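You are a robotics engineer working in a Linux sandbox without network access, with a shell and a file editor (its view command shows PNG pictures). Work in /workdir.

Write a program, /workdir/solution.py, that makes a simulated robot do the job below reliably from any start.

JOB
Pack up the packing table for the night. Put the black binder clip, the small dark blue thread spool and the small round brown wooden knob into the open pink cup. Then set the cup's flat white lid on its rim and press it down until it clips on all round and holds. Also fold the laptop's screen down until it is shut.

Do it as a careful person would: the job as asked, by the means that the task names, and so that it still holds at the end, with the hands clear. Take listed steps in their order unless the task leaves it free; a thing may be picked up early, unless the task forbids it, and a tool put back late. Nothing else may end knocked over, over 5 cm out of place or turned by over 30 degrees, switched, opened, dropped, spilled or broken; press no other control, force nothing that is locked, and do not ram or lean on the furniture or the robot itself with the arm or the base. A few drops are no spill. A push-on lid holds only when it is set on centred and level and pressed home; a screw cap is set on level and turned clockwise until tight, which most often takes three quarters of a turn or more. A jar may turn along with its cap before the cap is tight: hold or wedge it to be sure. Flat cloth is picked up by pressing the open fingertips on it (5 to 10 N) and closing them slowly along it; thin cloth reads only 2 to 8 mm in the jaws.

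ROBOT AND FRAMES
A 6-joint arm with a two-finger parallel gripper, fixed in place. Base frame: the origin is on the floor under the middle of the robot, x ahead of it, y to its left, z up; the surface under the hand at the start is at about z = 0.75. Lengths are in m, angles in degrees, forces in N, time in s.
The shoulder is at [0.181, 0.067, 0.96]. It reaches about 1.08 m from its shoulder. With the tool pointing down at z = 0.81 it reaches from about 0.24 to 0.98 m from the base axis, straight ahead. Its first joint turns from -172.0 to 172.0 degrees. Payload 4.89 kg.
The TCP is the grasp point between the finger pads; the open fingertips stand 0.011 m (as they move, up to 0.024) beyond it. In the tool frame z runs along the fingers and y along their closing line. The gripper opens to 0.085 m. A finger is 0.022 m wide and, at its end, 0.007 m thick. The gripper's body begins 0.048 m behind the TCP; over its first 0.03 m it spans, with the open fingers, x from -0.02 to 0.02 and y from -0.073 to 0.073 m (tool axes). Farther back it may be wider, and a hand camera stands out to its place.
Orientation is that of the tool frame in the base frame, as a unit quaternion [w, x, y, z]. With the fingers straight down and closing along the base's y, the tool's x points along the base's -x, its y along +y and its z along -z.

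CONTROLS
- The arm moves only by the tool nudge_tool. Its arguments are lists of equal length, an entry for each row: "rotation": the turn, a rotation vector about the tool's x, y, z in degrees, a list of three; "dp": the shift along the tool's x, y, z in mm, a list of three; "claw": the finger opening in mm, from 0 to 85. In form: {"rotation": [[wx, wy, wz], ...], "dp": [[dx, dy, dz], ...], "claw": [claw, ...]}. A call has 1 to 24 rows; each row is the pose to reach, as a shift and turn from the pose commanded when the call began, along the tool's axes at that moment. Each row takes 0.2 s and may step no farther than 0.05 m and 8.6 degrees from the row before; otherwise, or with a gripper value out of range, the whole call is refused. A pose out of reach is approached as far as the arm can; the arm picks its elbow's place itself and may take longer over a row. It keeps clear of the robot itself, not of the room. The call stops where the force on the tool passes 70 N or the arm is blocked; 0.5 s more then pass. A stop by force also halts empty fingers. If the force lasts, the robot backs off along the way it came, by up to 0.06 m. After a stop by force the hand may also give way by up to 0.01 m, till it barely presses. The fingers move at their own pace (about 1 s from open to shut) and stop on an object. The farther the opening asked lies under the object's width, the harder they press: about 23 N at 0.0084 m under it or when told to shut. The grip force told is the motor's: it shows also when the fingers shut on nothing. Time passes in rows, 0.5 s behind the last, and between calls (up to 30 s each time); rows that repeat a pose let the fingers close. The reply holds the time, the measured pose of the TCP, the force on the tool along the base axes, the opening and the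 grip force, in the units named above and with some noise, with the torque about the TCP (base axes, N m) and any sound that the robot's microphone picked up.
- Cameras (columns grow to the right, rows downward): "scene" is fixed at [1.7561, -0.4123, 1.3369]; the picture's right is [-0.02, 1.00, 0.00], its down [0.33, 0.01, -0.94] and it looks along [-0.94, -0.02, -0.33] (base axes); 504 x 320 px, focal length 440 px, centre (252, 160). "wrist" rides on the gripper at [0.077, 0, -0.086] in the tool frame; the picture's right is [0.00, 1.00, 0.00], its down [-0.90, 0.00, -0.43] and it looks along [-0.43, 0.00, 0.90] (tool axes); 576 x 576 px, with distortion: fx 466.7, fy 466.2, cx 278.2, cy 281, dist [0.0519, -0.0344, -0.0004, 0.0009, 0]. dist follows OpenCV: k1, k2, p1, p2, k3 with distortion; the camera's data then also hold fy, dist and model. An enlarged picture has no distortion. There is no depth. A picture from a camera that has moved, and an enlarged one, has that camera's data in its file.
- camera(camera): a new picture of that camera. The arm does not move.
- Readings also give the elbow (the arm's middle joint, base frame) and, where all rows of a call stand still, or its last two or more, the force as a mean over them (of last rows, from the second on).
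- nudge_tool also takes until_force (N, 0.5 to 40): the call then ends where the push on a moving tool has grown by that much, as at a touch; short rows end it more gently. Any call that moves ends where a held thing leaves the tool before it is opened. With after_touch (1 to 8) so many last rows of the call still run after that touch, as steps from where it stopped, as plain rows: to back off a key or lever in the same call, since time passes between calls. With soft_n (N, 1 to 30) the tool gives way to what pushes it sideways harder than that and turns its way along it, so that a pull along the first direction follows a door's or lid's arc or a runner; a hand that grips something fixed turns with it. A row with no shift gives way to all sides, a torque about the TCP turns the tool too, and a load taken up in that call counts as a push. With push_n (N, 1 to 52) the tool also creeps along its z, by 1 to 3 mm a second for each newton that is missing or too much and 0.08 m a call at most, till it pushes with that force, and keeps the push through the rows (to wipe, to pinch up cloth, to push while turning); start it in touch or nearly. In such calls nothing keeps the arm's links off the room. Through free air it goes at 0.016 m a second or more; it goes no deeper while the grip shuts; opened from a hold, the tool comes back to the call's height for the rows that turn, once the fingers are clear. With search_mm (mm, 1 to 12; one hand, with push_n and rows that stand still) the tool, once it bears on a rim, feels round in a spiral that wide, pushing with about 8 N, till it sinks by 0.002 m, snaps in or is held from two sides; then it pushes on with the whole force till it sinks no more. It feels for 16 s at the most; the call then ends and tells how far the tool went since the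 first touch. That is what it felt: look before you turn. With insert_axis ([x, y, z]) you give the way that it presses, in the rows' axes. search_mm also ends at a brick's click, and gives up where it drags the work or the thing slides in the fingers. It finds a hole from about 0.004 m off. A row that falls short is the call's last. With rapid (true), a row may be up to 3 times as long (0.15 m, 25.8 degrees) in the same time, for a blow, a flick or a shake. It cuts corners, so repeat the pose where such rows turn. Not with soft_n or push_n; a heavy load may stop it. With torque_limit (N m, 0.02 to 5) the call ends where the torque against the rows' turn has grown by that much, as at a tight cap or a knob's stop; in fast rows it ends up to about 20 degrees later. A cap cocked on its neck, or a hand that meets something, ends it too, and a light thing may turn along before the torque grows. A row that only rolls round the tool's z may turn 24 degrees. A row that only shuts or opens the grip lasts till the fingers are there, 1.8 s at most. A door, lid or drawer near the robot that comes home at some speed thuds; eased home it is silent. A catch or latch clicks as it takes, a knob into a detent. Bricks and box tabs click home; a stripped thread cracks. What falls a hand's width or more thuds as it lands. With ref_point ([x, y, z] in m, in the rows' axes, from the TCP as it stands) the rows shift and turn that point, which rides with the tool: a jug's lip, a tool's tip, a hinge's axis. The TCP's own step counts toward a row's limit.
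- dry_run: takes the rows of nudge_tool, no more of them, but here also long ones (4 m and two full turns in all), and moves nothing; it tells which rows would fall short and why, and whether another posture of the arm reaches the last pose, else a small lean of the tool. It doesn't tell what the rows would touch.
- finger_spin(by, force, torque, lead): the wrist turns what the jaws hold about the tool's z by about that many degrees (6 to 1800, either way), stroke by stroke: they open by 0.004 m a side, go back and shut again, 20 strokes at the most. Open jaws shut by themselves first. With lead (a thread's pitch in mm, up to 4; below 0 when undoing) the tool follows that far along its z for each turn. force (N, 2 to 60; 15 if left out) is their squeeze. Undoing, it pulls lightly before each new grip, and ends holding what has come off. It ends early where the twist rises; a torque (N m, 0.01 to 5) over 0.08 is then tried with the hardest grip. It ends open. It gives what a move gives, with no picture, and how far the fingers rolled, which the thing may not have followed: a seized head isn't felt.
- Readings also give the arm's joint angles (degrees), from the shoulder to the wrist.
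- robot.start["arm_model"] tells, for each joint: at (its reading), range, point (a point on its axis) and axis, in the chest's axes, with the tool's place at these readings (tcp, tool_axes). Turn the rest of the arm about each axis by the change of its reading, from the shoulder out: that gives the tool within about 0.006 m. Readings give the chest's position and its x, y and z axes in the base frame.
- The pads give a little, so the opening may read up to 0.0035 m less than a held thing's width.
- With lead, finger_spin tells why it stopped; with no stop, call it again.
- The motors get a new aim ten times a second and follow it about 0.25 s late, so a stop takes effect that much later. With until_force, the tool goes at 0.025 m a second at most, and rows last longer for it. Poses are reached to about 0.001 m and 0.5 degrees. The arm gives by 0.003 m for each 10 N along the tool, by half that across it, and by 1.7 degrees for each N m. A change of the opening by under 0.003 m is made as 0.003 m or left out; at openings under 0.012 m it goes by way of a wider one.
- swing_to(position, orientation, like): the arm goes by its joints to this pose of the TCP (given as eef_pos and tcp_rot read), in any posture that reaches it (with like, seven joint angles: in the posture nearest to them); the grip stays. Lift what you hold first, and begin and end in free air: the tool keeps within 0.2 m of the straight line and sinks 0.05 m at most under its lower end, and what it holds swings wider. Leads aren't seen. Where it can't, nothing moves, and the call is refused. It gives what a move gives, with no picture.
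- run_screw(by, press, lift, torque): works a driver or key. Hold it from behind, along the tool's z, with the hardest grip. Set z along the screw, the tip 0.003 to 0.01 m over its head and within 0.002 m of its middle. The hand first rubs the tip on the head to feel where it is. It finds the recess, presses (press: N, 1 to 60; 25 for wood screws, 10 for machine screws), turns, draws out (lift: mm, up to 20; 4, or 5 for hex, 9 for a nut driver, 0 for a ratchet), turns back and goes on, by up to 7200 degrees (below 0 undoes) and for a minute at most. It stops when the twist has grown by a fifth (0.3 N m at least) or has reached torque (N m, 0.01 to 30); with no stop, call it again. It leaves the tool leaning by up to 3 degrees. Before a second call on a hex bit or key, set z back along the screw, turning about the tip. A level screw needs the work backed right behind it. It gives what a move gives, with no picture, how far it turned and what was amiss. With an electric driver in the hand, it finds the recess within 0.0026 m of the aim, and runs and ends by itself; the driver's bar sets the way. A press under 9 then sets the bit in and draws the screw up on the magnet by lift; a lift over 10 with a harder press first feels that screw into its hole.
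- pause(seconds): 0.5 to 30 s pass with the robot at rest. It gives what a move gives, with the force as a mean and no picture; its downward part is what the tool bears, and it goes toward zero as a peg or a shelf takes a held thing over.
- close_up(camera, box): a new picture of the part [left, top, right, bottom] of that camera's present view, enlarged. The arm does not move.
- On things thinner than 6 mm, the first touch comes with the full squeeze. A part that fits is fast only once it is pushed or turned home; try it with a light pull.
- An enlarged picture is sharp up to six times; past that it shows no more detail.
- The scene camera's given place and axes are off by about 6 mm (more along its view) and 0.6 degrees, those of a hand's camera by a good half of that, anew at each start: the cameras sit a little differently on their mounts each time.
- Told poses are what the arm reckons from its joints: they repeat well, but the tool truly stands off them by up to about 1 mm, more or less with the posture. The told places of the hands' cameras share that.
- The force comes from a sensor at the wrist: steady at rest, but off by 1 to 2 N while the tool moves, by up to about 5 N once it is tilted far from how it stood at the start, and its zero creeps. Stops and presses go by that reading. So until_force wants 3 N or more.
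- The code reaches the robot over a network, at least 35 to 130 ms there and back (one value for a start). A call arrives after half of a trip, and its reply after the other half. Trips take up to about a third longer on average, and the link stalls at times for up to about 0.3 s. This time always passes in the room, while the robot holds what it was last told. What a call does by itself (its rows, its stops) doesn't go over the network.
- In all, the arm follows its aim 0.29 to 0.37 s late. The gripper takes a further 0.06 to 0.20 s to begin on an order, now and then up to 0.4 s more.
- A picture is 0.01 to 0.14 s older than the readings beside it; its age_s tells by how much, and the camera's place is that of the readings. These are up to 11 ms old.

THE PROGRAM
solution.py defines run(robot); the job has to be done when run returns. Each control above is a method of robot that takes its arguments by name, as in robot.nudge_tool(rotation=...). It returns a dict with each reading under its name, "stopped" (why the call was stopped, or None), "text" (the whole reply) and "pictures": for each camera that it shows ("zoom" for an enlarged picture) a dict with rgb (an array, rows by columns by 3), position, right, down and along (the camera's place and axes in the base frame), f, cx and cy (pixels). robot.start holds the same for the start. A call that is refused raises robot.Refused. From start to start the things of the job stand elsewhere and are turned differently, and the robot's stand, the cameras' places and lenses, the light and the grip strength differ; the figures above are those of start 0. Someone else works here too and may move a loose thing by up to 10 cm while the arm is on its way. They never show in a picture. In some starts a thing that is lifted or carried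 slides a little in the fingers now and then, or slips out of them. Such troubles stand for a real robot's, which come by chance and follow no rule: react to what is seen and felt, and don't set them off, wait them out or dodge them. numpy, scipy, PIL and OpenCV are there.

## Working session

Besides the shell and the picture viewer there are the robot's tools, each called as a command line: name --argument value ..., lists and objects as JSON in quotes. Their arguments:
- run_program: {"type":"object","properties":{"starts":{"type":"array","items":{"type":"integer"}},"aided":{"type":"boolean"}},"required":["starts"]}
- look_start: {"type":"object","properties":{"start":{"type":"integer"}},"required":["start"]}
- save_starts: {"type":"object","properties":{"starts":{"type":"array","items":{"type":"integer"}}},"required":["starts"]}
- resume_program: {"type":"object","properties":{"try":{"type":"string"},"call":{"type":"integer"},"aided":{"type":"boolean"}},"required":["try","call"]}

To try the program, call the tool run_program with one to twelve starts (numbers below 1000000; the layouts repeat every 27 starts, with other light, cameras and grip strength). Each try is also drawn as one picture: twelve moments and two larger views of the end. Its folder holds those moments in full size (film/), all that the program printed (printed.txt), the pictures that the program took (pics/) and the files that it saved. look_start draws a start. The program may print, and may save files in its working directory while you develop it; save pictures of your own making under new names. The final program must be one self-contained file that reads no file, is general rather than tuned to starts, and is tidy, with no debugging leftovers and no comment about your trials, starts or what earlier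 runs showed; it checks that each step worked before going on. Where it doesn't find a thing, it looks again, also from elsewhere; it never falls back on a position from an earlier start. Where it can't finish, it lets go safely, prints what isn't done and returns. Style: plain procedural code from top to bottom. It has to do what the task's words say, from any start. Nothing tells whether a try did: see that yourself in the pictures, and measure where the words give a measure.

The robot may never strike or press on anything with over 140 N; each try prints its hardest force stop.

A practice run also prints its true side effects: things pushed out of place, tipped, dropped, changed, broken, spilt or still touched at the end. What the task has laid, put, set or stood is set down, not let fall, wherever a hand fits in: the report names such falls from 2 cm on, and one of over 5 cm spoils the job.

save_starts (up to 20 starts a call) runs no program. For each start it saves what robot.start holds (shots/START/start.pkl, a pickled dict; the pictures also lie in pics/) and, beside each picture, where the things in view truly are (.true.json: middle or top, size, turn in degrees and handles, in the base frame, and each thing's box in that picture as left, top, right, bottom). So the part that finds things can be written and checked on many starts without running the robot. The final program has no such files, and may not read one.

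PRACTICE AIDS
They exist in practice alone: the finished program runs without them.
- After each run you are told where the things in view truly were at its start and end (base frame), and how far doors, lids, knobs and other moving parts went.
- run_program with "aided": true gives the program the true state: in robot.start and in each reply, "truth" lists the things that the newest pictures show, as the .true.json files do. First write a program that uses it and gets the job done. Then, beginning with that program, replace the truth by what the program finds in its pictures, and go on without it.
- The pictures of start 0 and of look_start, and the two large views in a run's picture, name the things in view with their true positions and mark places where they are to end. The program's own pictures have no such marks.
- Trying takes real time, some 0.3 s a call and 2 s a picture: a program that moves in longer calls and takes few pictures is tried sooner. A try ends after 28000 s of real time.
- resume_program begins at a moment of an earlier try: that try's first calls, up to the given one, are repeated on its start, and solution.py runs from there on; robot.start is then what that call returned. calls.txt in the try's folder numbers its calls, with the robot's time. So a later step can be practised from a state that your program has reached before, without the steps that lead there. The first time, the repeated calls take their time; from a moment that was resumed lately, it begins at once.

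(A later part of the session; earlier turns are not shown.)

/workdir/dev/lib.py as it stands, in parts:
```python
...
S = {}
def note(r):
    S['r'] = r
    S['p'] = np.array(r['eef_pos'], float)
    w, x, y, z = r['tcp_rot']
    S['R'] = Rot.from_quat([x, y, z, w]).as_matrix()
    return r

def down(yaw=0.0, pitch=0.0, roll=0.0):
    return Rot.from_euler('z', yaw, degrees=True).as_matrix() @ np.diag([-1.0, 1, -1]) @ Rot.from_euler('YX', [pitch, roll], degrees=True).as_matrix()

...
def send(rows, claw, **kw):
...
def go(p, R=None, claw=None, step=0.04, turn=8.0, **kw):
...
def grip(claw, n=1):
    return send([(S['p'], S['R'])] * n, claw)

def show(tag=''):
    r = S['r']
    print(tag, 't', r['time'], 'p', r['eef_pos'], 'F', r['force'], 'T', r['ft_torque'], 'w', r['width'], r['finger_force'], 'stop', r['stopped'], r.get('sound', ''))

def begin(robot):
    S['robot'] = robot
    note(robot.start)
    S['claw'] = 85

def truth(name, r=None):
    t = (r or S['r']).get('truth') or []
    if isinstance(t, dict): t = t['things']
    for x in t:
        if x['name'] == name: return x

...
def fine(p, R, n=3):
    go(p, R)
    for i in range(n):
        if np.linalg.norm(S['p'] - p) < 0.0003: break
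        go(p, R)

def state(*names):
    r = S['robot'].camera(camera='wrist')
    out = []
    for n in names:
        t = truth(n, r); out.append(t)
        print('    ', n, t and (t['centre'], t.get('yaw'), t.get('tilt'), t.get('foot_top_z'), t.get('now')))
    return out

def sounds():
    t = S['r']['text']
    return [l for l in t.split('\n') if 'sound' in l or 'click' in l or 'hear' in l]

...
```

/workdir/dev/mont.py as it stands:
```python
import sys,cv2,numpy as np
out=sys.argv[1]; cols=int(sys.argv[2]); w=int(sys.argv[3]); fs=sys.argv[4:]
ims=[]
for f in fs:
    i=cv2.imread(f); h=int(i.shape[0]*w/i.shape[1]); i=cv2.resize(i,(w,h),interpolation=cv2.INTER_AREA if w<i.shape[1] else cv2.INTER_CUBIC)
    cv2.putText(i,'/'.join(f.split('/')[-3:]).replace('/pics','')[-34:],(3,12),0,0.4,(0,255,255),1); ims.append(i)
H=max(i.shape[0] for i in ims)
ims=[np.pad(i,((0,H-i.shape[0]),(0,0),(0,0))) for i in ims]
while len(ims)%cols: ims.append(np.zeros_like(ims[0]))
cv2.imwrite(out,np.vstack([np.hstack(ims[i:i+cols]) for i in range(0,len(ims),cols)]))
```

run_program --starts '[0,2,3,6,8,13]' --aided true

```text
start 0: the program ran to its end; ended at 154 s after 113 calls; force stops 0; side effects: none; picture: runs/009_start0/film.png
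truly, at the start (base frame, m): binder clip middle [0.376, -0.229, 0.758], turned -110.0 degrees; dessert cup middle [0.513, -0.846, 0.785], turned 92.0 degrees; thread spool middle [0.485, -0.159, 0.765], turned 65.0 degrees; drawer knob middle [0.52, -0.728, 0.762], turned 84.0 degrees; laptop lid middle [0.557, -0.437, 0.853], turned to 128.0 degrees (shut 0.0, open 135.0)
truly, at the end (base frame, m): binder clip middle [0.376, -0.229, 0.758], turned -110.0 degrees; dessert cup middle [0.513, -0.846, 0.785], turned 92.0 degrees; thread spool middle [0.485, -0.159, 0.765], turned 65.0 degrees; drawer knob middle [0.52, -0.728, 0.762], turned 84.0 degrees; laptop lid middle [0.557, -0.437, 0.853], turned to 128.0 degrees (shut 0.0, open 135.0); lid middle [0.422, -0.682, 0.755], turned 177.0 degrees; crumpled tissue middle [0.672, -0.735, 0.77], turned -160.0 degrees; bag of keys middle [0.4, -1.001, 0.79], turned 180.0 degrees; snack wrapper middle [0.69, -0.852, 0.775], turned -180.0 degrees; bits tray middle [0.4, -1.0, 0.775], turned -180.0 degrees; paper tray middle [0.63, -0.99, 0.787], turned -180.0 degrees; order pad middle [0.612, -1.035, 0.831], turned -180.0 degrees; order pad middle [0.642, -1.022, 0.806], turned -180.0 degrees; laptop middle [0.73, -0.4, 0.757], turned 102.0 degrees; order pad middle [0.62, -1.062, 0.864], turned -180.0 degrees; order pad middle [0.646, -1.049, 0.849], turned -180.0 degrees
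truly, parts that move: laptop lid turns from 0 (shut) to 135 (open) degrees: 128 at the start, 128 to 128 on the way, 128 at the end
0 0.0012 76 yaw -56 slip 0.0784 2.9 lidyaw 179.0
8 0.0012 76 yaw -57 HELD 0.0853 22.4 lidyaw 179.0
15 0.0012 76 yaw -57 HELD 0.0853 22.5 lidyaw 179.0
0 0.004 76 yaw -57 HELD 0.0853 22.3 lidyaw 179.0
0 0.0012 0 yaw -57 slip 0.0027 4.6 lidyaw 179.0
8 0.0012 0 yaw -57 HELD 0.0853 22.7 lidyaw 179.0
0 0.0012 80 yaw -57 HELD 0.0804 0.0 lidyaw 177.0

start 2: the program ran to its end; ended at 155 s after 118 calls; force stops 0; side effects: none; picture: runs/009_start2/film.png
truly, at the start (base frame, m): binder clip middle [0.416, -0.094, 0.758], turned 0.0 degrees; dessert cup middle [0.475, -0.823, 0.785], turned 38.0 degrees; thread spool middle [0.355, -0.22, 0.765], turned -24.0 degrees; drawer knob middle [0.378, -0.859, 0.762], turned 25.0 degrees; laptop lid middle [0.557, -0.437, 0.853], turned to 128.0 degrees (shut 0.0, open 135.0)
truly, at the end (base frame, m): binder clip middle [0.416, -0.094, 0.758], turned 0.0 degrees; dessert cup middle [0.475, -0.823, 0.785], turned 38.0 degrees; thread spool middle [0.355, -0.22, 0.765], turned -24.0 degrees; drawer knob middle [0.378, -0.859, 0.762], turned 25.0 degrees; laptop lid middle [0.557, -0.437, 0.853], turned to 128.0 degrees (shut 0.0, open 135.0); lid middle [0.422, -0.682, 0.755], turned 176.0 degrees; crumpled tissue middle [0.672, -0.735, 0.77], turned -160.0 degrees; bag of keys middle [0.4, -1.001, 0.79], turned 180.0 degrees; snack wrapper middle [0.69, -0.853, 0.775], turned 180.0 degrees; bits tray middle [0.4, -1.0, 0.775], turned 180.0 degrees; paper tray middle [0.63, -0.99, 0.787], turned 180.0 degrees; order pad middle [0.612, -1.035, 0.831], turned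 180.0 degrees; order pad middle [0.642, -1.022, 0.806], turned 180.0 degrees; laptop middle [0.73, -0.4, 0.757], turned 102.0 degrees; order pad middle [0.62, -1.062, 0.864], turned 180.0 degrees; order pad middle [0.646, -1.049, 0.849], turned 180.0 degrees
truly, parts that move: laptop lid turns from 0 (shut) to 135 (open) degrees: 128 at the start, 128 to 128 on the way, 128 at the end
0 0.0012 76 yaw -56 slip 0.0768 0.7 lidyaw -179.0
8 0.0012 76 yaw -55 HELD 0.0851 22.2 lidyaw -179.0
15 0.0012 76 yaw -55 lost 0.0771 0.0 lidyaw -179.0
0 0.004 76 yaw -54 HELD 0.0851 22.6 lidyaw -179.0
0 0.0012 0 yaw -55 slip 0.0307 4.3 lidyaw 179.0
8 0.0012 0 yaw -57 HELD 0.0851 22.4 lidyaw 179.0
0 0.0012 80 yaw -57 HELD 0.0806 0.1 lidyaw 176.0

start 3: the program ran to its end; ended at 134 s after 108 calls; force stops 0; side effects: none; picture: runs/009_start3/film.png
truly, at the start (base frame, m): binder clip middle [0.334, -0.012, 0.758], turned 109.0 degrees; dessert cup middle [0.554, -0.788, 0.785], turned 178.0 degrees; thread spool middle [0.451, -0.464, 0.765], turned -95.0 degrees; drawer knob middle [0.407, -0.875, 0.762], turned 166.0 degrees; laptop lid middle [0.557, -0.437, 0.853], turned to 128.0 degrees (shut 0.0, open 135.0)
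truly, at the end (base frame, m): binder clip middle [0.334, -0.012, 0.758], turned 109.0 degrees; dessert cup middle [0.554, -0.788, 0.785], turned 178.0 degrees; thread spool middle [0.451, -0.464, 0.765], turned -95.0 degrees; drawer knob middle [0.407, -0.875, 0.762], turned 166.0 degrees; laptop lid middle [0.557, -0.437, 0.853], turned to 128.0 degrees (shut 0.0, open 135.0); lid middle [0.427, -0.689, 0.755], turned -174.0 degrees; crumpled tissue middle [0.672, -0.735, 0.77], turned -160.0 degrees; bag of keys middle [0.4, -1.001, 0.79], turned 180.0 degrees; bits tray middle [0.4, -1.0, 0.775], turned -180.0 degrees; snack wrapper middle [0.69, -0.852, 0.775], turned -180.0 degrees; paper tray middle [0.63, -0.99, 0.787], turned -180.0 degrees; laptop middle [0.73, -0.4, 0.757], turned 102.0 degrees
truly, parts that move: laptop lid turns from 0 (shut) to 135 (open) degrees: 128 at the start, 128 to 128 on the way, 128 at the end
0 0.0012 76 yaw -56 slip 0.0768 1.7 lidyaw -179.0
8 0.0012 76 yaw -55 HELD 0.0847 21.4 lidyaw -178.0
15 0.0012 76 yaw -54 HELD 0.0851 26.5 lidyaw -178.0
0 0.004 76 yaw -54 HELD 0.0851 21.4 lidyaw -177.0
0 0.0012 0 yaw -53 slip 0.004 5.7 lidyaw -177.0
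8 0.0012 0 yaw -53 slip 0.0033 6.2 lidyaw -177.0
0 0.0012 80 yaw -53 slip 0.0788 2.1 lidyaw -174.0

start 6: the program ran to its end; ended at 144 s after 116 calls; force stops 0; side effects: none; picture: runs/009_start6/film.png
truly, at the start (base frame, m): binder clip middle [0.342, 0.047, 0.758], turned -93.0 degrees; dessert cup middle [0.521, -0.749, 0.785], turned 19.0 degrees; thread spool middle [0.503, -0.094, 0.765], turned -170.0 degrees; drawer knob middle [0.405, -0.74, 0.762], turned 149.0 degrees; laptop lid middle [0.557, -0.387, 0.853], turned to 128.0 degrees (shut 0.0, open 135.0); laptop middle [0.73, -0.35, 0.757], turned 102.0 degrees
truly, at the end (base frame, m): binder clip middle [0.342, 0.047, 0.758], turned -93.0 degrees; dessert cup middle [0.521, -0.749, 0.785], turned 19.0 degrees; thread spool middle [0.503, -0.094, 0.765], turned -170.0 degrees; drawer knob middle [0.405, -0.74, 0.762], turned 149.0 degrees; laptop lid middle [0.557, -0.387, 0.853], turned to 128.0 degrees (shut 0.0, open 135.0); lid middle [0.422, -0.634, 0.755], turned 171.0 degrees; crumpled tissue middle [0.672, -0.685, 0.77], turned -160.0 degrees; bag of keys middle [0.4, -0.951, 0.79], turned 180.0 degrees; snack wrapper middle [0.69, -0.803, 0.775], turned 180.0 degrees; bits tray middle [0.4, -0.95, 0.775], turned 180.0 degrees; paper tray middle [0.63, -0.94, 0.787], turned 180.0 degrees; laptop middle [0.73, -0.35, 0.757], turned 102.0 degrees
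truly, parts that move: laptop lid turns from 0 (shut) to 135 (open) degrees: 128 at the start, 128 to 128 on the way, 128 at the end
0 0.0012 76 yaw -56 slip 0.0766 1.0 lidyaw 176.0
8 0.0012 76 yaw -60 HELD 0.0848 32.2 lidyaw 176.0
15 0.0012 76 yaw -60 HELD 0.0851 31.7 lidyaw 176.0
0 0.004 76 yaw -60 HELD 0.0851 31.2 lidyaw 175.0
0 0.0012 0 yaw -61 slip 0.0 26.4 lidyaw 174.0
8 0.0012 0 yaw -63 HELD 0.0848 33.2 lidyaw 173.0
0 0.0012 80 yaw -63 HELD 0.0805 0.0 lidyaw 171.0

start 8: the program ran to its end; ended at 140 s after 103 calls; force stops 0; side effects: none; picture: runs/009_start8/film.png
truly, at the start (base frame, m): binder clip middle [0.427, 0.085, 0.758], turned -22.0 degrees; dessert cup middle [0.495, -0.801, 0.785], turned -74.0 degrees; thread spool middle [0.543, -0.216, 0.765], turned 167.0 degrees; drawer knob middle [0.511, -0.682, 0.762], turned 99.0 degrees; laptop lid middle [0.557, -0.437, 0.853], turned to 128.0 degrees (shut 0.0, open 135.0)
truly, at the end (base frame, m): binder clip middle [0.427, 0.085, 0.758], turned -22.0 degrees; dessert cup middle [0.495, -0.801, 0.785], turned -74.0 degrees; thread spool middle [0.543, -0.216, 0.765], turned 167.0 degrees; drawer knob middle [0.511, -0.682, 0.762], turned 99.0 degrees; laptop lid middle [0.557, -0.437, 0.853], turned to 128.0 degrees (shut 0.0, open 135.0); lid middle [0.424, -0.69, 0.755], turned 175.0 degrees; crumpled tissue middle [0.672, -0.735, 0.77], turned -160.0 degrees; bag of keys middle [0.4, -1.001, 0.79], turned 180.0 degrees; snack wrapper middle [0.69, -0.852, 0.775], turned -180.0 degrees; bits tray middle [0.4, -1.0, 0.775], turned -180.0 degrees; paper tray middle [0.63, -0.99, 0.787], turned -180.0 degrees; laptop middle [0.73, -0.4, 0.757], turned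 102.0 degrees; order pad middle [0.612, -1.035, 0.831], turned -180.0 degrees; order pad middle [0.642, -1.022, 0.806], turned -180.0 degrees
truly, parts that move: laptop lid turns from 0 (shut) to 135 (open) degrees: 128 at the start, 128 to 128 on the way, 128 at the end
0 0.0012 76 yaw -56 HELD 0.0853 41.4 lidyaw 180.0
8 0.0012 76 yaw -56 HELD 0.0848 39.4 lidyaw -180.0
15 0.0012 76 yaw -56 HELD 0.0853 39.7 lidyaw -179.0
0 0.004 76 yaw -55 HELD 0.0853 41.1 lidyaw -179.0
0 0.0012 0 yaw -55 slip 0.0 33.6 lidyaw 174.0
8 0.0012 0 yaw -62 HELD 0.0848 42.0 lidyaw 174.0
0 0.0012 80 yaw -62 HELD 0.0853 22.7 lidyaw 175.0

start 13: the program ran to its end; ended at 143 s after 108 calls; force stops 0; side effects: none; picture: runs/009_start13/film.png
truly, at the start (base frame, m): binder clip middle [0.52, -0.014, 0.758], turned -137.0 degrees; dessert cup middle [0.548, -0.83, 0.785], turned -63.0 degrees; thread spool middle [0.56, -0.178, 0.765], turned 123.0 degrees; drawer knob middle [0.392, -0.805, 0.762], turned 9.0 degrees; laptop lid middle [0.607, -0.437, 0.853], turned to 128.0 degrees (shut 0.0, open 135.0); swing tag middle [0.7, -0.14, 0.75], turned -85.0 degrees; swing tag middle [0.7, -0.078, 0.75], turned -91.0 degrees
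truly, at the end (base frame, m): binder clip middle [0.52, -0.014, 0.758], turned -137.0 degrees; dessert cup middle [0.548, -0.83, 0.785], turned -63.0 degrees; thread spool middle [0.56, -0.178, 0.765], turned 123.0 degrees; drawer knob middle [0.392, -0.805, 0.762], turned 9.0 degrees; laptop lid middle [0.607, -0.437, 0.853], turned to 128.0 degrees (shut 0.0, open 135.0); lid middle [0.472, -0.684, 0.755], turned 172.0 degrees; crumpled tissue middle [0.722, -0.735, 0.77], turned -160.0 degrees; bag of keys middle [0.45, -1.001, 0.79], turned 180.0 degrees; snack wrapper middle [0.74, -0.853, 0.775], turned 180.0 degrees; bits tray middle [0.45, -1.0, 0.775], turned 180.0 degrees; paper tray middle [0.68, -0.99, 0.787], turned 180.0 degrees; laptop middle [0.78, -0.4, 0.757], turned 102.0 degrees; paper cup middle [0.91, -0.73, 0.798], turned 180.0 degrees
truly, parts that move: laptop lid turns from 0 (shut) to 135 (open) degrees: 128 at the start, 128 to 128 on the way, 128 at the end
0 0.0012 76 yaw -56 slip 0.0765 1.4 lidyaw 176.0
8 0.0012 76 yaw -59 HELD 0.0848 40.7 lidyaw 176.0
15 0.0012 76 yaw -60 HELD 0.0853 39.6 lidyaw 176.0
0 0.004 76 yaw -60 HELD 0.0853 40.5 lidyaw 175.0
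0 0.0012 0 yaw -61 HELD 0.0853 41.4 lidyaw 175.0
8 0.0012 0 yaw -61 HELD 0.0853 41.4 lidyaw 175.0
0 0.0012 80 yaw -61 slip 0.0796 0.6 lidyaw 172.0
```

```bash
cd /workdir && cat > dev/e9.py <<'E'
def lidnow():
    r = S['robot'].camera(camera='wrist')
    t = truth('lid', r); S['lid']=t; S['things']=r['truth']
    return np.array(t['centre'])
def run(robot):
    begin(robot)
    cup = np.array(truth('dessert cup')['centre'])
    err = {513:(0,0),475:(0.002,0),554:(-0.002,0),521:(0,0.002),495:(0.004,0),548:(-0.004,0)}[int(round(cup[0]*1000))]
    print('err',err)
    go([0.36,-0.62,1.05], down(0), 85)
    lean=8;h=.0012
    for k in range(5):
        c = lidnow()
        yaw=(S['lid']['yaw']+11.25+67.5)%22.5-67.5
        R = down(yaw, -lean); d = -down(yaw)[:,0]
        corner = R @ [-0.011,0,0.011]
        def tcp(off, h): return np.r_[(c-off*d)[:2], 0.75+h+0.022*np.sin(np.radians(lean))] - corner
        go(tcp(0.030,0.11), R, 85); go(tcp(0.030,0.01), R, 85)
        fine(tcp(0.030,h), R)
        go(tcp(0.019,h), R, step=0.002)
        grip(76); p0=S['p']; off=lidnow()-S['p']
        if S['r']['width']>0.08:
            go(p0+[0,0,0.08], R, step=0.01)
            if S['r']['width']>0.08: break
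        print('miss'); grip(85); go(p0+[0,0,0.11]-0.003*d, R)
    off[:2]=(lidnow()-S['p'])[:2]
    print('inhand',np.round(1000*down(yaw).T@off,1))
    e=d*err[0]+R[:,1]*err[1]
    tgt = np.r_[cup[:2],0.819+0.0047]-off+e
    go(tgt+[0,0,0.010], R, step=0.02); fine(tgt+[0,0,0.004], R)
    state('lid','dessert cup')
    go(S['p']-[0,0,0.016],R,step=0.001,until_force=3); show('down'); print('sunk',tgt[2]-S['p'][2],sounds())
    state('lid','dessert cup')
    grip(85)
    go(S['p']-0.008*d,R); go(S['p']+[0,0,0.05],R)
    state('lid','dessert cup')
    R=down(yaw,-16)
    tip = R@[0.011,0,0.0242]
    go(np.r_[cup[:2],0.85]-tip,R,0)
    go(np.r_[cup[:2],0.81]-tip,R,step=0.002,until_force=4); print('touch',(S['p']+tip))
    for i in range(14):
        send([(S['p']-[0,0,0.0015],S['R'])],0); print(' ',np.round((S['p']+tip)[2],4),S['r']['force'],sounds())
        if S['r']['force'][2]>52: break
    go(S['p']+[0,0,0.05],R)
    state('lid','dessert cup')
E
cat dev/lib.py dev/e9.py > solution.py
```

```text
(no output)
```

run_program --starts '[0,2,3,8]' --aided true

```text
start 0: the program ran to its end; ended at 51 s after 43 calls; force stops 0; side effects: none; picture: runs/010_start0/film.png
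truly, at the start (base frame, m): binder clip middle [0.376, -0.229, 0.758], turned -110.0 degrees; dessert cup middle [0.513, -0.846, 0.785], turned 92.0 degrees; thread spool middle [0.485, -0.159, 0.765], turned 65.0 degrees; drawer knob middle [0.52, -0.728, 0.762], turned 84.0 degrees; laptop lid middle [0.557, -0.437, 0.853], turned to 128.0 degrees (shut 0.0, open 135.0)
truly, at the end (base frame, m): binder clip middle [0.376, -0.229, 0.758], turned -110.0 degrees; dessert cup middle [0.513, -0.846, 0.785], turned 92.0 degrees; thread spool middle [0.485, -0.159, 0.765], turned 65.0 degrees; drawer knob middle [0.52, -0.728, 0.762], turned 84.0 degrees; laptop lid middle [0.557, -0.437, 0.853], turned to 128.0 degrees (shut 0.0, open 135.0); lid middle [0.513, -0.846, 0.818], turned -180.0 degrees; snack wrapper middle [0.69, -0.852, 0.775], turned -180.0 degrees; paper tray middle [0.63, -0.99, 0.787], turned -180.0 degrees; bag of keys middle [0.4, -1.001, 0.79], turned 180.0 degrees; order pad middle [0.612, -1.035, 0.831], turned -180.0 degrees; bits tray middle [0.4, -1.0, 0.775], turned -180.0 degrees; crumpled tissue middle [0.672, -0.735, 0.77], turned -160.0 degrees; order pad middle [0.642, -1.022, 0.806], turned -180.0 degrees; order pad middle [0.62, -1.062, 0.864], turned -180.0 degrees; order pad middle [0.646, -1.049, 0.849], turned -180.0 degrees; paper cup middle [0.86, -0.73, 0.798], turned -180.0 degrees
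truly, parts that move: laptop lid turns from 0 (shut) to 135 (open) degrees: 128 at the start, 128 to 128 on the way, 128 at the end
err (0, 0)
inhand [-35.7  -0.2   9.4]
     lid ([0.512, -0.846, 0.826], -180.0, 0, [0.821, 0.831], None)
     dessert cup ([0.513, -0.846, 0.785], 92.0, 0, [0.75, 0.819], None)
down t 26.0 p [0.4931, -0.8168, 0.8291] F [0.0, 0.4, 0.7] T [-0.06, 0.04, -0.03] w 0.0853 22.6 stop stopped in row 12: the force on the tool changed by as much as was asked; the commanded pose now lies on the row's line, as far along as the tool got 
sunk 0.0040000000000000036 []
     lid ([0.513, -0.846, 0.819], -180.0, 0, [0.815, 0.824], None)
     dessert cup ([0.513, -0.846, 0.785], 92.0, 0, [0.75, 0.819], None)
     lid ([0.513, -0.846, 0.819], -180.0, 0, [0.815, 0.824], None)
     dessert cup ([0.513, -0.846, 0.785], 92.0, 0, [0.75, 0.819], None)
touch [ 0.51333136 -0.8463544   0.82440546]
  0.8243 [-0.3, 0.6, 2.7] []
  0.8242 [0.2, 1.0, 4.2] []
  0.8241 [-0.1, 1.3, 5.6] []
  0.8239 [0.1, 1.7, 8.4] []
  0.8239 [0.0, 2.1, 10.2] []
  0.8237 [-0.4, 2.3, 11.9] []
  0.8236 [-0.5, 2.9, 14.5] []
  0.8236 [-0.6, 2.9, 16.3] []
  0.8227 [-0.5, 4.2, 17.2] ['heard: snap']
  0.8226 [-0.3, 3.0, 19.6] []
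  0.8226 [-0.3, 3.3, 20.9] []
  0.8226 [-0.6, 4.0, 24.3] []
  0.8225 [-0.7, 4.0, 25.7] []
  0.8225 [-0.4, 4.7, 28.5] []
     lid ([0.513, -0.846, 0.818], -180.0, 0, [0.813, 0.823], None)
     dessert cup ([0.513, -0.846, 0.785], 92.0, 0, [0.75, 0.819], None)

start 2: the program ran to its end; ended at 61 s after 55 calls; force stops 0; side effects: none; picture: runs/010_start2/film.png
truly, at the start (base frame, m): binder clip middle [0.416, -0.094, 0.758], turned 0.0 degrees; dessert cup middle [0.475, -0.823, 0.785], turned 38.0 degrees; thread spool middle [0.355, -0.22, 0.765], turned -24.0 degrees; drawer knob middle [0.378, -0.859, 0.762], turned 25.0 degrees; laptop lid middle [0.557, -0.437, 0.853], turned to 128.0 degrees (shut 0.0, open 135.0)
truly, at the end (base frame, m): binder clip middle [0.416, -0.094, 0.758], turned 0.0 degrees; dessert cup middle [0.475, -0.823, 0.785], turned 38.0 degrees; thread spool middle [0.355, -0.22, 0.765], turned -24.0 degrees; drawer knob middle [0.378, -0.859, 0.762], turned 25.0 degrees; laptop lid middle [0.557, -0.437, 0.853], turned to 128.0 degrees (shut 0.0, open 135.0); lid middle [0.476, -0.825, 0.822], turned 180.0 degrees; bag of keys middle [0.4, -1.001, 0.79], turned 180.0 degrees; bits tray middle [0.4, -1.0, 0.775], turned 180.0 degrees; snack wrapper middle [0.69, -0.853, 0.775], turned 180.0 degrees; crumpled tissue middle [0.672, -0.735, 0.77], turned -160.0 degrees; paper tray middle [0.63, -0.99, 0.787], turned 180.0 degrees; order pad middle [0.612, -1.035, 0.831], turned 180.0 degrees; order pad middle [0.642, -1.022, 0.806], turned 180.0 degrees; order pad middle [0.62, -1.062, 0.864], turned 180.0 degrees; order pad middle [0.646, -1.049, 0.849], turned 180.0 degrees; paper cup middle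 [0.86, -0.73, 0.798], turned 180.0 degrees
truly, parts that move: laptop lid turns from 0 (shut) to 135 (open) degrees: 128 at the start, 128 to 128 on the way, 128 at the end
err (0.002, 0)
miss
inhand [-39.4  -0.    8.6]
     lid ([0.476, -0.824, 0.827], -180.0, 0, [0.822, 0.832], None)
     dessert cup ([0.475, -0.823, 0.785], 38.0, 0, [0.75, 0.819], None)
down t 37.0 p [0.4546, -0.7914, 0.833] F [0.1, 0.1, 1.2] T [-0.03, 0.05, 0.02] w 0.0819 17.1 stop stopped in row 7: the force on the tool changed by as much as was asked; the commanded pose now lies on the row's line, as far along as the tool got 
sunk -0.0007000000000000339 []
     lid ([0.476, -0.824, 0.824], -180.0, 0, [0.819, 0.829], None)
     dessert cup ([0.475, -0.823, 0.785], 38.0, 0, [0.75, 0.819], None)
     lid ([0.476, -0.824, 0.822], -180.0, 5, [0.812, 0.833], None)
     dessert cup ([0.475, -0.823, 0.785], 38.0, 0, [0.75, 0.819], None)
touch [ 0.47503136 -0.8233544   0.82650546]
  0.8264 [0.8, -0.5, 2.4] []
  0.8262 [0.9, -0.1, 4.5] []
  0.8261 [0.6, 0.6, 7.1] []
  0.826 [0.6, 0.9, 9.2] []
  0.8258 [0.6, 1.2, 11.9] []
  0.8258 [0.5, 2.2, 13.8] []
  0.8258 [0.6, 2.3, 14.8] []
  0.8257 [0.6, -0.2, 18.4] []
  0.8257 [0.0, 3.1, 19.9] []
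  0.8257 [0.7, 0.6, 23.0] []
  0.8256 [-0.3, 3.9, 24.7] []
  0.8256 [0.5, 0.9, 26.3] []
  0.8256 [0.4, 1.2, 29.2] []
  0.8256 [0.3, 1.5, 30.6] []
     lid ([0.476, -0.825, 0.822], 180.0, 5, [0.811, 0.832], None)
     dessert cup ([0.475, -0.823, 0.785], 38.0, 0, [0.75, 0.819], None)

start 3: the program ran to its end; ended at 41 s after 42 calls; force stops 0; side effects: none; picture: runs/010_start3/film.png
truly, at the start (base frame, m): binder clip middle [0.334, -0.012, 0.758], turned 109.0 degrees; dessert cup middle [0.554, -0.788, 0.785], turned 178.0 degrees; thread spool middle [0.451, -0.464, 0.765], turned -95.0 degrees; drawer knob middle [0.407, -0.875, 0.762], turned 166.0 degrees; laptop lid middle [0.557, -0.437, 0.853], turned to 128.0 degrees (shut 0.0, open 135.0)
truly, at the end (base frame, m): binder clip middle [0.334, -0.012, 0.758], turned 109.0 degrees; dessert cup middle [0.555, -0.788, 0.785], turned 178.0 degrees; thread spool middle [0.451, -0.464, 0.765], turned -95.0 degrees; drawer knob middle [0.407, -0.875, 0.762], turned 166.0 degrees; laptop lid middle [0.557, -0.437, 0.853], turned to 128.0 degrees (shut 0.0, open 135.0); lid middle [0.549, -0.787, 0.822], turned -166.0 degrees; crumpled tissue middle [0.672, -0.735, 0.77], turned -160.0 degrees; snack wrapper middle [0.69, -0.852, 0.775], turned -180.0 degrees; paper tray middle [0.63, -0.99, 0.787], turned -180.0 degrees; order pad middle [0.612, -1.035, 0.831], turned -180.0 degrees; order pad middle [0.642, -1.022, 0.806], turned -180.0 degrees; bag of keys middle [0.4, -1.001, 0.79], turned 180.0 degrees; order pad middle [0.62, -1.062, 0.864], turned -180.0 degrees; bits tray middle [0.4, -1.0, 0.775], turned -180.0 degrees; paper cup middle [0.86, -0.73, 0.798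], turned -180.0 degrees; laptop middle [0.73, -0.4, 0.757], turned 102.0 degrees
truly, parts that move: laptop lid turns from 0 (shut) to 135 (open) degrees: 128 at the start, 128 to 128 on the way, 128 at the end
err (-0.002, 0)
inhand [-35.3   0.1   8.6]
     lid ([0.55, -0.789, 0.824], -168.0, 9, [0.809, 0.839], None)
     dessert cup ([0.554, -0.788, 0.785], 178.0, 0, [0.75, 0.819], None)
down t 21.3 p [0.5324, -0.7573, 0.8327] F [-1.1, 0.5, 0.5] T [-0.1, -0.03, -0.02] w 0.0763 1.0 stop stopped in row 7: the force on the tool changed by as much as was asked; the commanded pose now lies on the row's line, as far along as the tool got 
sunk -0.00040000000000006697 []
     lid ([0.541, -0.79, 0.843], -167.0, 40, [0.806, 0.881], None)
     dessert cup ([0.555, -0.788, 0.785], 178.0, 0, [0.75, 0.819], None)
     lid ([0.547, -0.787, 0.823], -166.0, 7, [0.81, 0.835], None)
     dessert cup ([0.555, -0.788, 0.785], 178.0, 0, [0.75, 0.819], None)
touch [ 0.55413136 -0.7884544   0.82860546]
  0.8284 [-0.4, 0.4, 2.1] []
  0.8282 [-0.6, 0.9, 5.4] []
  0.8281 [-0.8, 1.2, 7.1] []
  0.8279 [-1.8, 3.1, 8.4] []
  0.8278 [-0.7, 2.2, 11.6] []
  0.8277 [-0.9, 2.2, 13.2] []
  0.8276 [-1.1, 2.7, 15.0] []
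  0.8277 [0.1, 4.2, 18.2] []
  0.8277 [-1.8, 6.5, 19.7] []
  0.8277 [-0.2, 4.6, 22.5] []
  0.8276 [-0.1, 4.9, 24.2] []
  0.8276 [-0.3, 4.8, 25.7] []
  0.8275 [-0.4, 5.1, 28.9] []
  0.8275 [-0.7, 5.2, 30.5] []
     lid ([0.549, -0.787, 0.822], -166.0, 7, [0.81, 0.835], None)
     dessert cup ([0.555, -0.788, 0.785], 178.0, 0, [0.75, 0.819], None)

start 8: the program ran to its end; ended at 46 s after 40 calls; force stops 0; side effects: none; picture: runs/010_start8/film.png
truly, at the start (base frame, m): binder clip middle [0.427, 0.085, 0.758], turned -22.0 degrees; dessert cup middle [0.495, -0.801, 0.785], turned -74.0 degrees; thread spool middle [0.543, -0.216, 0.765], turned 167.0 degrees; drawer knob middle [0.511, -0.682, 0.762], turned 99.0 degrees; laptop lid middle [0.557, -0.437, 0.853], turned to 128.0 degrees (shut 0.0, open 135.0)
truly, at the end (base frame, m): binder clip middle [0.427, 0.085, 0.758], turned -22.0 degrees; dessert cup middle [0.495, -0.801, 0.785], turned -74.0 degrees; thread spool middle [0.543, -0.216, 0.765], turned 167.0 degrees; drawer knob middle [0.511, -0.682, 0.762], turned 99.0 degrees; laptop lid middle [0.557, -0.437, 0.853], turned to 128.0 degrees (shut 0.0, open 135.0); lid middle [0.523, -0.853, 0.794], turned 133.0 degrees; crumpled tissue middle [0.672, -0.735, 0.77], turned -160.0 degrees; snack wrapper middle [0.69, -0.852, 0.775], turned -180.0 degrees; bag of keys middle [0.4, -1.001, 0.79], turned 180.0 degrees; bits tray middle [0.4, -1.0, 0.775], turned -180.0 degrees; paper tray middle [0.63, -0.99, 0.787], turned -180.0 degrees; order pad middle [0.612, -1.035, 0.831], turned -180.0 degrees; order pad middle [0.642, -1.022, 0.806], turned -180.0 degrees; order pad middle [0.62, -1.062, 0.864], turned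 -180.0 degrees; order pad middle [0.646, -1.049, 0.849], turned -180.0 degrees; paper cup middle [0.86, -0.73, 0.798], turned -180.0 degrees
truly, parts that move: laptop lid turns from 0 (shut) to 135 (open) degrees: 128 at the start, 128 to 128 on the way, 128 at the end
err (0.004, 0)
inhand [-35.8   0.3   8.7]
     lid ([0.524, -0.853, 0.794], 131.0, 57, [0.745, 0.842], None)
     dessert cup ([0.495, -0.801, 0.785], -74.0, 0, [0.75, 0.819], None)
down t 21.7 p [0.4772, -0.7748, 0.8327] F [-0.8, 1.4, 5.2] T [-0.08, -0.05, -0.01] w 0.0735 4.1 stop stopped in row 9: the force on the tool changed by as much as was asked; the commanded pose now lies on the row's line, as far along as the tool got 
sunk -0.00029999999999996696 []
     lid ([0.523, -0.853, 0.794], 132.0, 57, [0.744, 0.843], None)
     dessert cup ([0.495, -0.801, 0.785], -74.0, 0, [0.75, 0.819], None)
     lid ([0.523, -0.853, 0.794], 133.0, 57, [0.744, 0.843], None)
     dessert cup ([0.495, -0.801, 0.785], -74.0, 0, [0.75, 0.819], None)
touch [ 0.49493136 -0.8006544   0.80930546]
  0.8083 [-0.4, 0.4, -0.1] []
  0.8068 [-0.2, 0.7, 0.0] []
  0.8056 [-0.1, 0.7, 0.3] []
  0.8034 [0.1, 0.4, -0.1] []
  0.8026 [-0.3, 0.4, -0.2] []
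  0.8009 [-0.5, 0.4, 0.0] []
  0.7999 [-0.2, 1.1, 0.3] []
  0.798 [-0.8, 0.6, 0.7] []
  0.7966 [-0.2, 0.6, 0.3] []
  0.7953 [-0.1, 0.7, -0.1] []
  0.7936 [-0.5, 0.6, 0.2] []
  0.7922 [-0.1, 0.5, -0.2] []
  0.7911 [0.1, 0.5, -0.1] []
  0.7893 [-0.2, 0.6, 0.2] []
     lid ([0.523, -0.853, 0.794], 133.0, 57, [0.744, 0.843], None)
     dessert cup ([0.495, -0.801, 0.785], -74.0, 0, [0.75, 0.819], None)
```

```bash
cd /workdir && for s in 3 8; do cat runs/010_start$s/calls.txt | head -24 | tr '\n' ';'; echo; ls runs/010_start$s/pics | grep wrist.png | tr '\n' ' '; ls runs/010_start$s/film | tr '\n' ' '; done; python3 dev/mont.py m.png 4 400 $(ls runs/010_start3/pics/*wrist.png | sed -n 3,5p)  $(ls runs/010_start2/pics/*wrist.png | sed -n 6p) $(ls runs/010_start8/pics/*wrist.png | sed -n 3,5p) $(ls runs/010_start0/pics/*wrist.png | sed -n 6p)
```

```text
1 2.2 s nudge_tool;2 2.2 s camera;3 4.5 s nudge_tool;4 5.7 s nudge_tool;5 6.5 s nudge_tool;6 7.3 s nudge_tool;7 8.2 s nudge_tool;8 10.0 s nudge_tool;9 11.2 s nudge_tool;10 11.3 s camera;11 13.5 s nudge_tool;12 13.6 s camera;13 15.9 s nudge_tool;14 16.8 s nudge_tool;15 17.6 s nudge_tool;16 18.4 s nudge_tool;17 19.3 s nudge_tool;18 19.3 s camera;19 21.3 s nudge_tool;20 21.3 s camera;21 22.4 s nudge_tool;22 23.2 s nudge_tool;23 24.3 s nudge_tool;24 24.4 s camera;
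000_wrist.png 002_wrist.png 012_wrist.png 014_wrist.png 021_wrist.png 023_wrist.png 028_wrist.png 049_wrist.png 00_0s.png 01_6s.png 02_6s.png 03_11s.png 04_17s.png 05_22s.png 06_22s.png 07_29s.png 08_35s.png 09_40s.png 10_40s.png 11_41s.png 1 2.1 s nudge_tool;2 2.2 s camera;3 4.5 s nudge_tool;4 5.9 s nudge_tool;5 6.8 s nudge_tool;6 7.7 s nudge_tool;7 8.7 s nudge_tool;8 9.6 s nudge_tool;9 11.5 s nudge_tool;10 12.9 s nudge_tool;11 12.9 s camera;12 15.3 s nudge_tool;13 15.3 s camera;14 17.6 s nudge_tool;15 19.2 s nudge_tool;16 19.3 s camera;17 21.7 s nudge_tool;18 21.7 s camera;19 23.1 s nudge_tool;20 24.0 s nudge_tool;21 25.2 s nudge_tool;22 25.2 s camera;23 26.5 s nudge_tool;24 31.4 s nudge_tool;
000_wrist.png 002_wrist.png 013_wrist.png 015_wrist.png 019_wrist.png 021_wrist.png 026_wrist.png 047_wrist.png 00_0s.png 01_6s.png 02_6s.png 03_12s.png 04_18s.png 05_23s.png 06_23s.png 07_31s.png 08_37s.png 09_43s.png 10_43s.png 11_46s.png 
```

View /workdir/m.png

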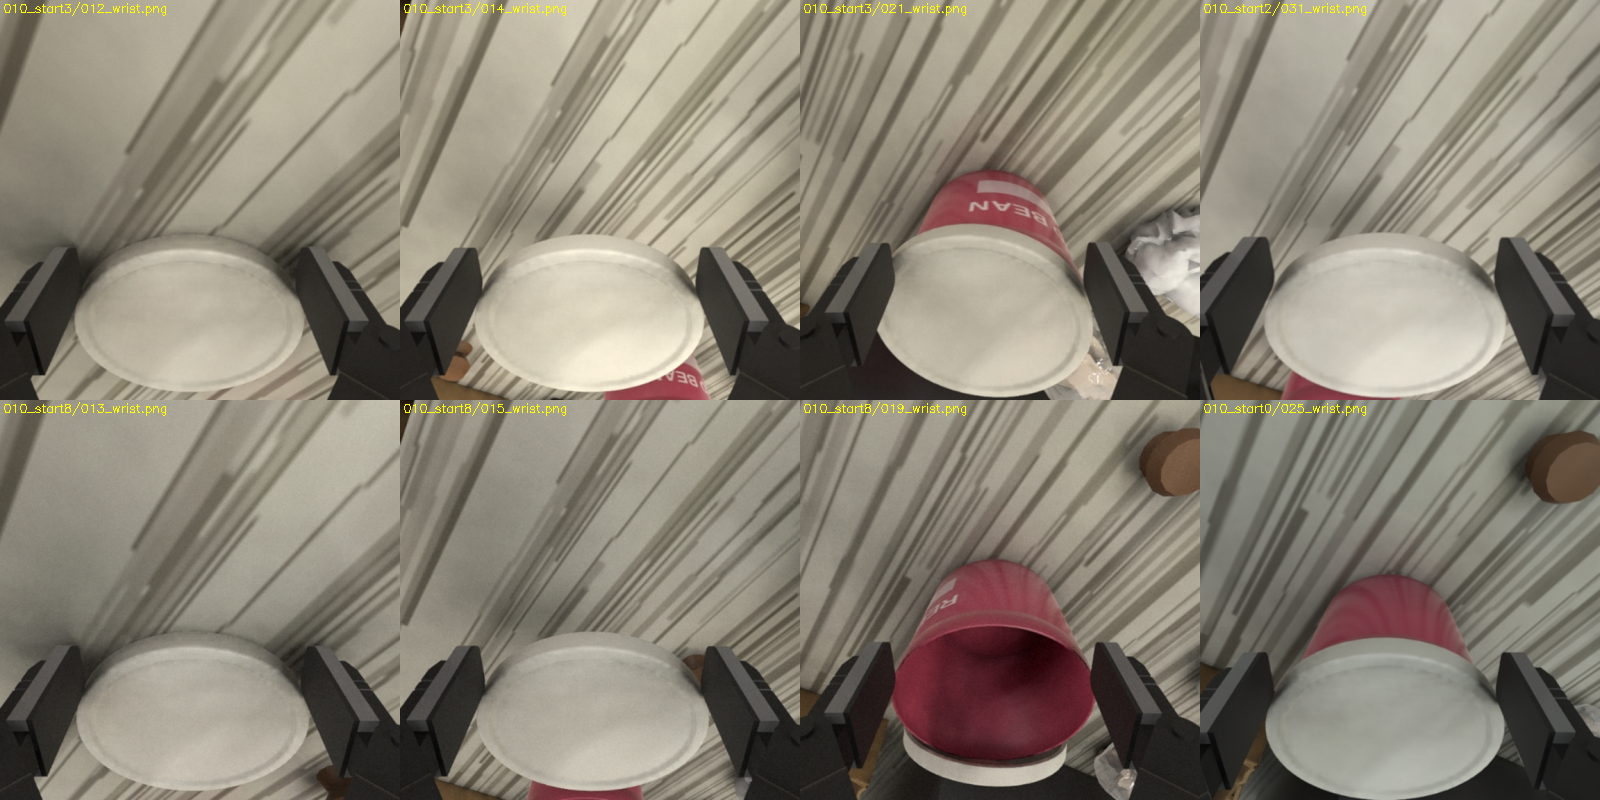

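```bash
cd /workdir && cat > dev/e10.py <<'E'
def lidnow():
    r = S['robot'].camera(camera='wrist')
    t = truth('lid', r); S['lid']=t; S['things']=r['truth']
    return np.array(t['centre'])
def run(robot):
    begin(robot)
    go([0.36,-0.62,1.05], down(0), 85)
    lean=8;h=.0012
    for k,(w,step) in enumerate([(76,.02),(76,.006),(80,.02),(76,.02),(80,.006)]):
        c = lidnow()
        if S['lid']['tilt']>3: print('tilted'); break
        yaw=(S['lid']['yaw']+11.25+67.5)%22.5-67.5
        R = down(yaw, -lean); d = -down(yaw)[:,0]
        corner = R @ [-0.011,0,0.011]
        def tcp(off, h): return np.r_[(c-off*d)[:2], 0.75+h+0.022*np.sin(np.radians(lean))] - corner
        go(tcp(0.030,0.11), R, 85); go(tcp(0.030,0.01), R, 85)
        fine(tcp(0.030,h), R)
        go(tcp(0.019,h), R, step=0.002)
        grip(w); p0=S['p']; t0=S['r']['time']
        log=[(S['r']['width'],S['r']['finger_force'])]
        if S['r']['width']>0.0815:
            for q in [(0,.08),'p',(-.07,.08),(0,.08),(-.07,.08),(0,.08),(-.07,.08),(0,.08),(-.01,0.002)]:
                if q=='p': note(robot.pause(seconds=15))
                else: go(p0+d*q[0]+[0,0,q[1]], R, step=step)
                log.append((S['r']['width'],S['r']['finger_force']))
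                if S['r']['width']<0.0815: break
        c=lidnow()
        print(w,step,len(log),'t %.1f'%(S['r']['time']-t0),' '.join('%.1f/%.0f'%(a*1000,b) for a,b in log), np.round(1000*down(yaw).T@(c-S['p'])))
        grip(85); go(np.r_[(S['p']-0.003*d)[:2],.88], R)
E
cat dev/lib.py dev/e10.py > solution.py
```

```text
(no output)
```

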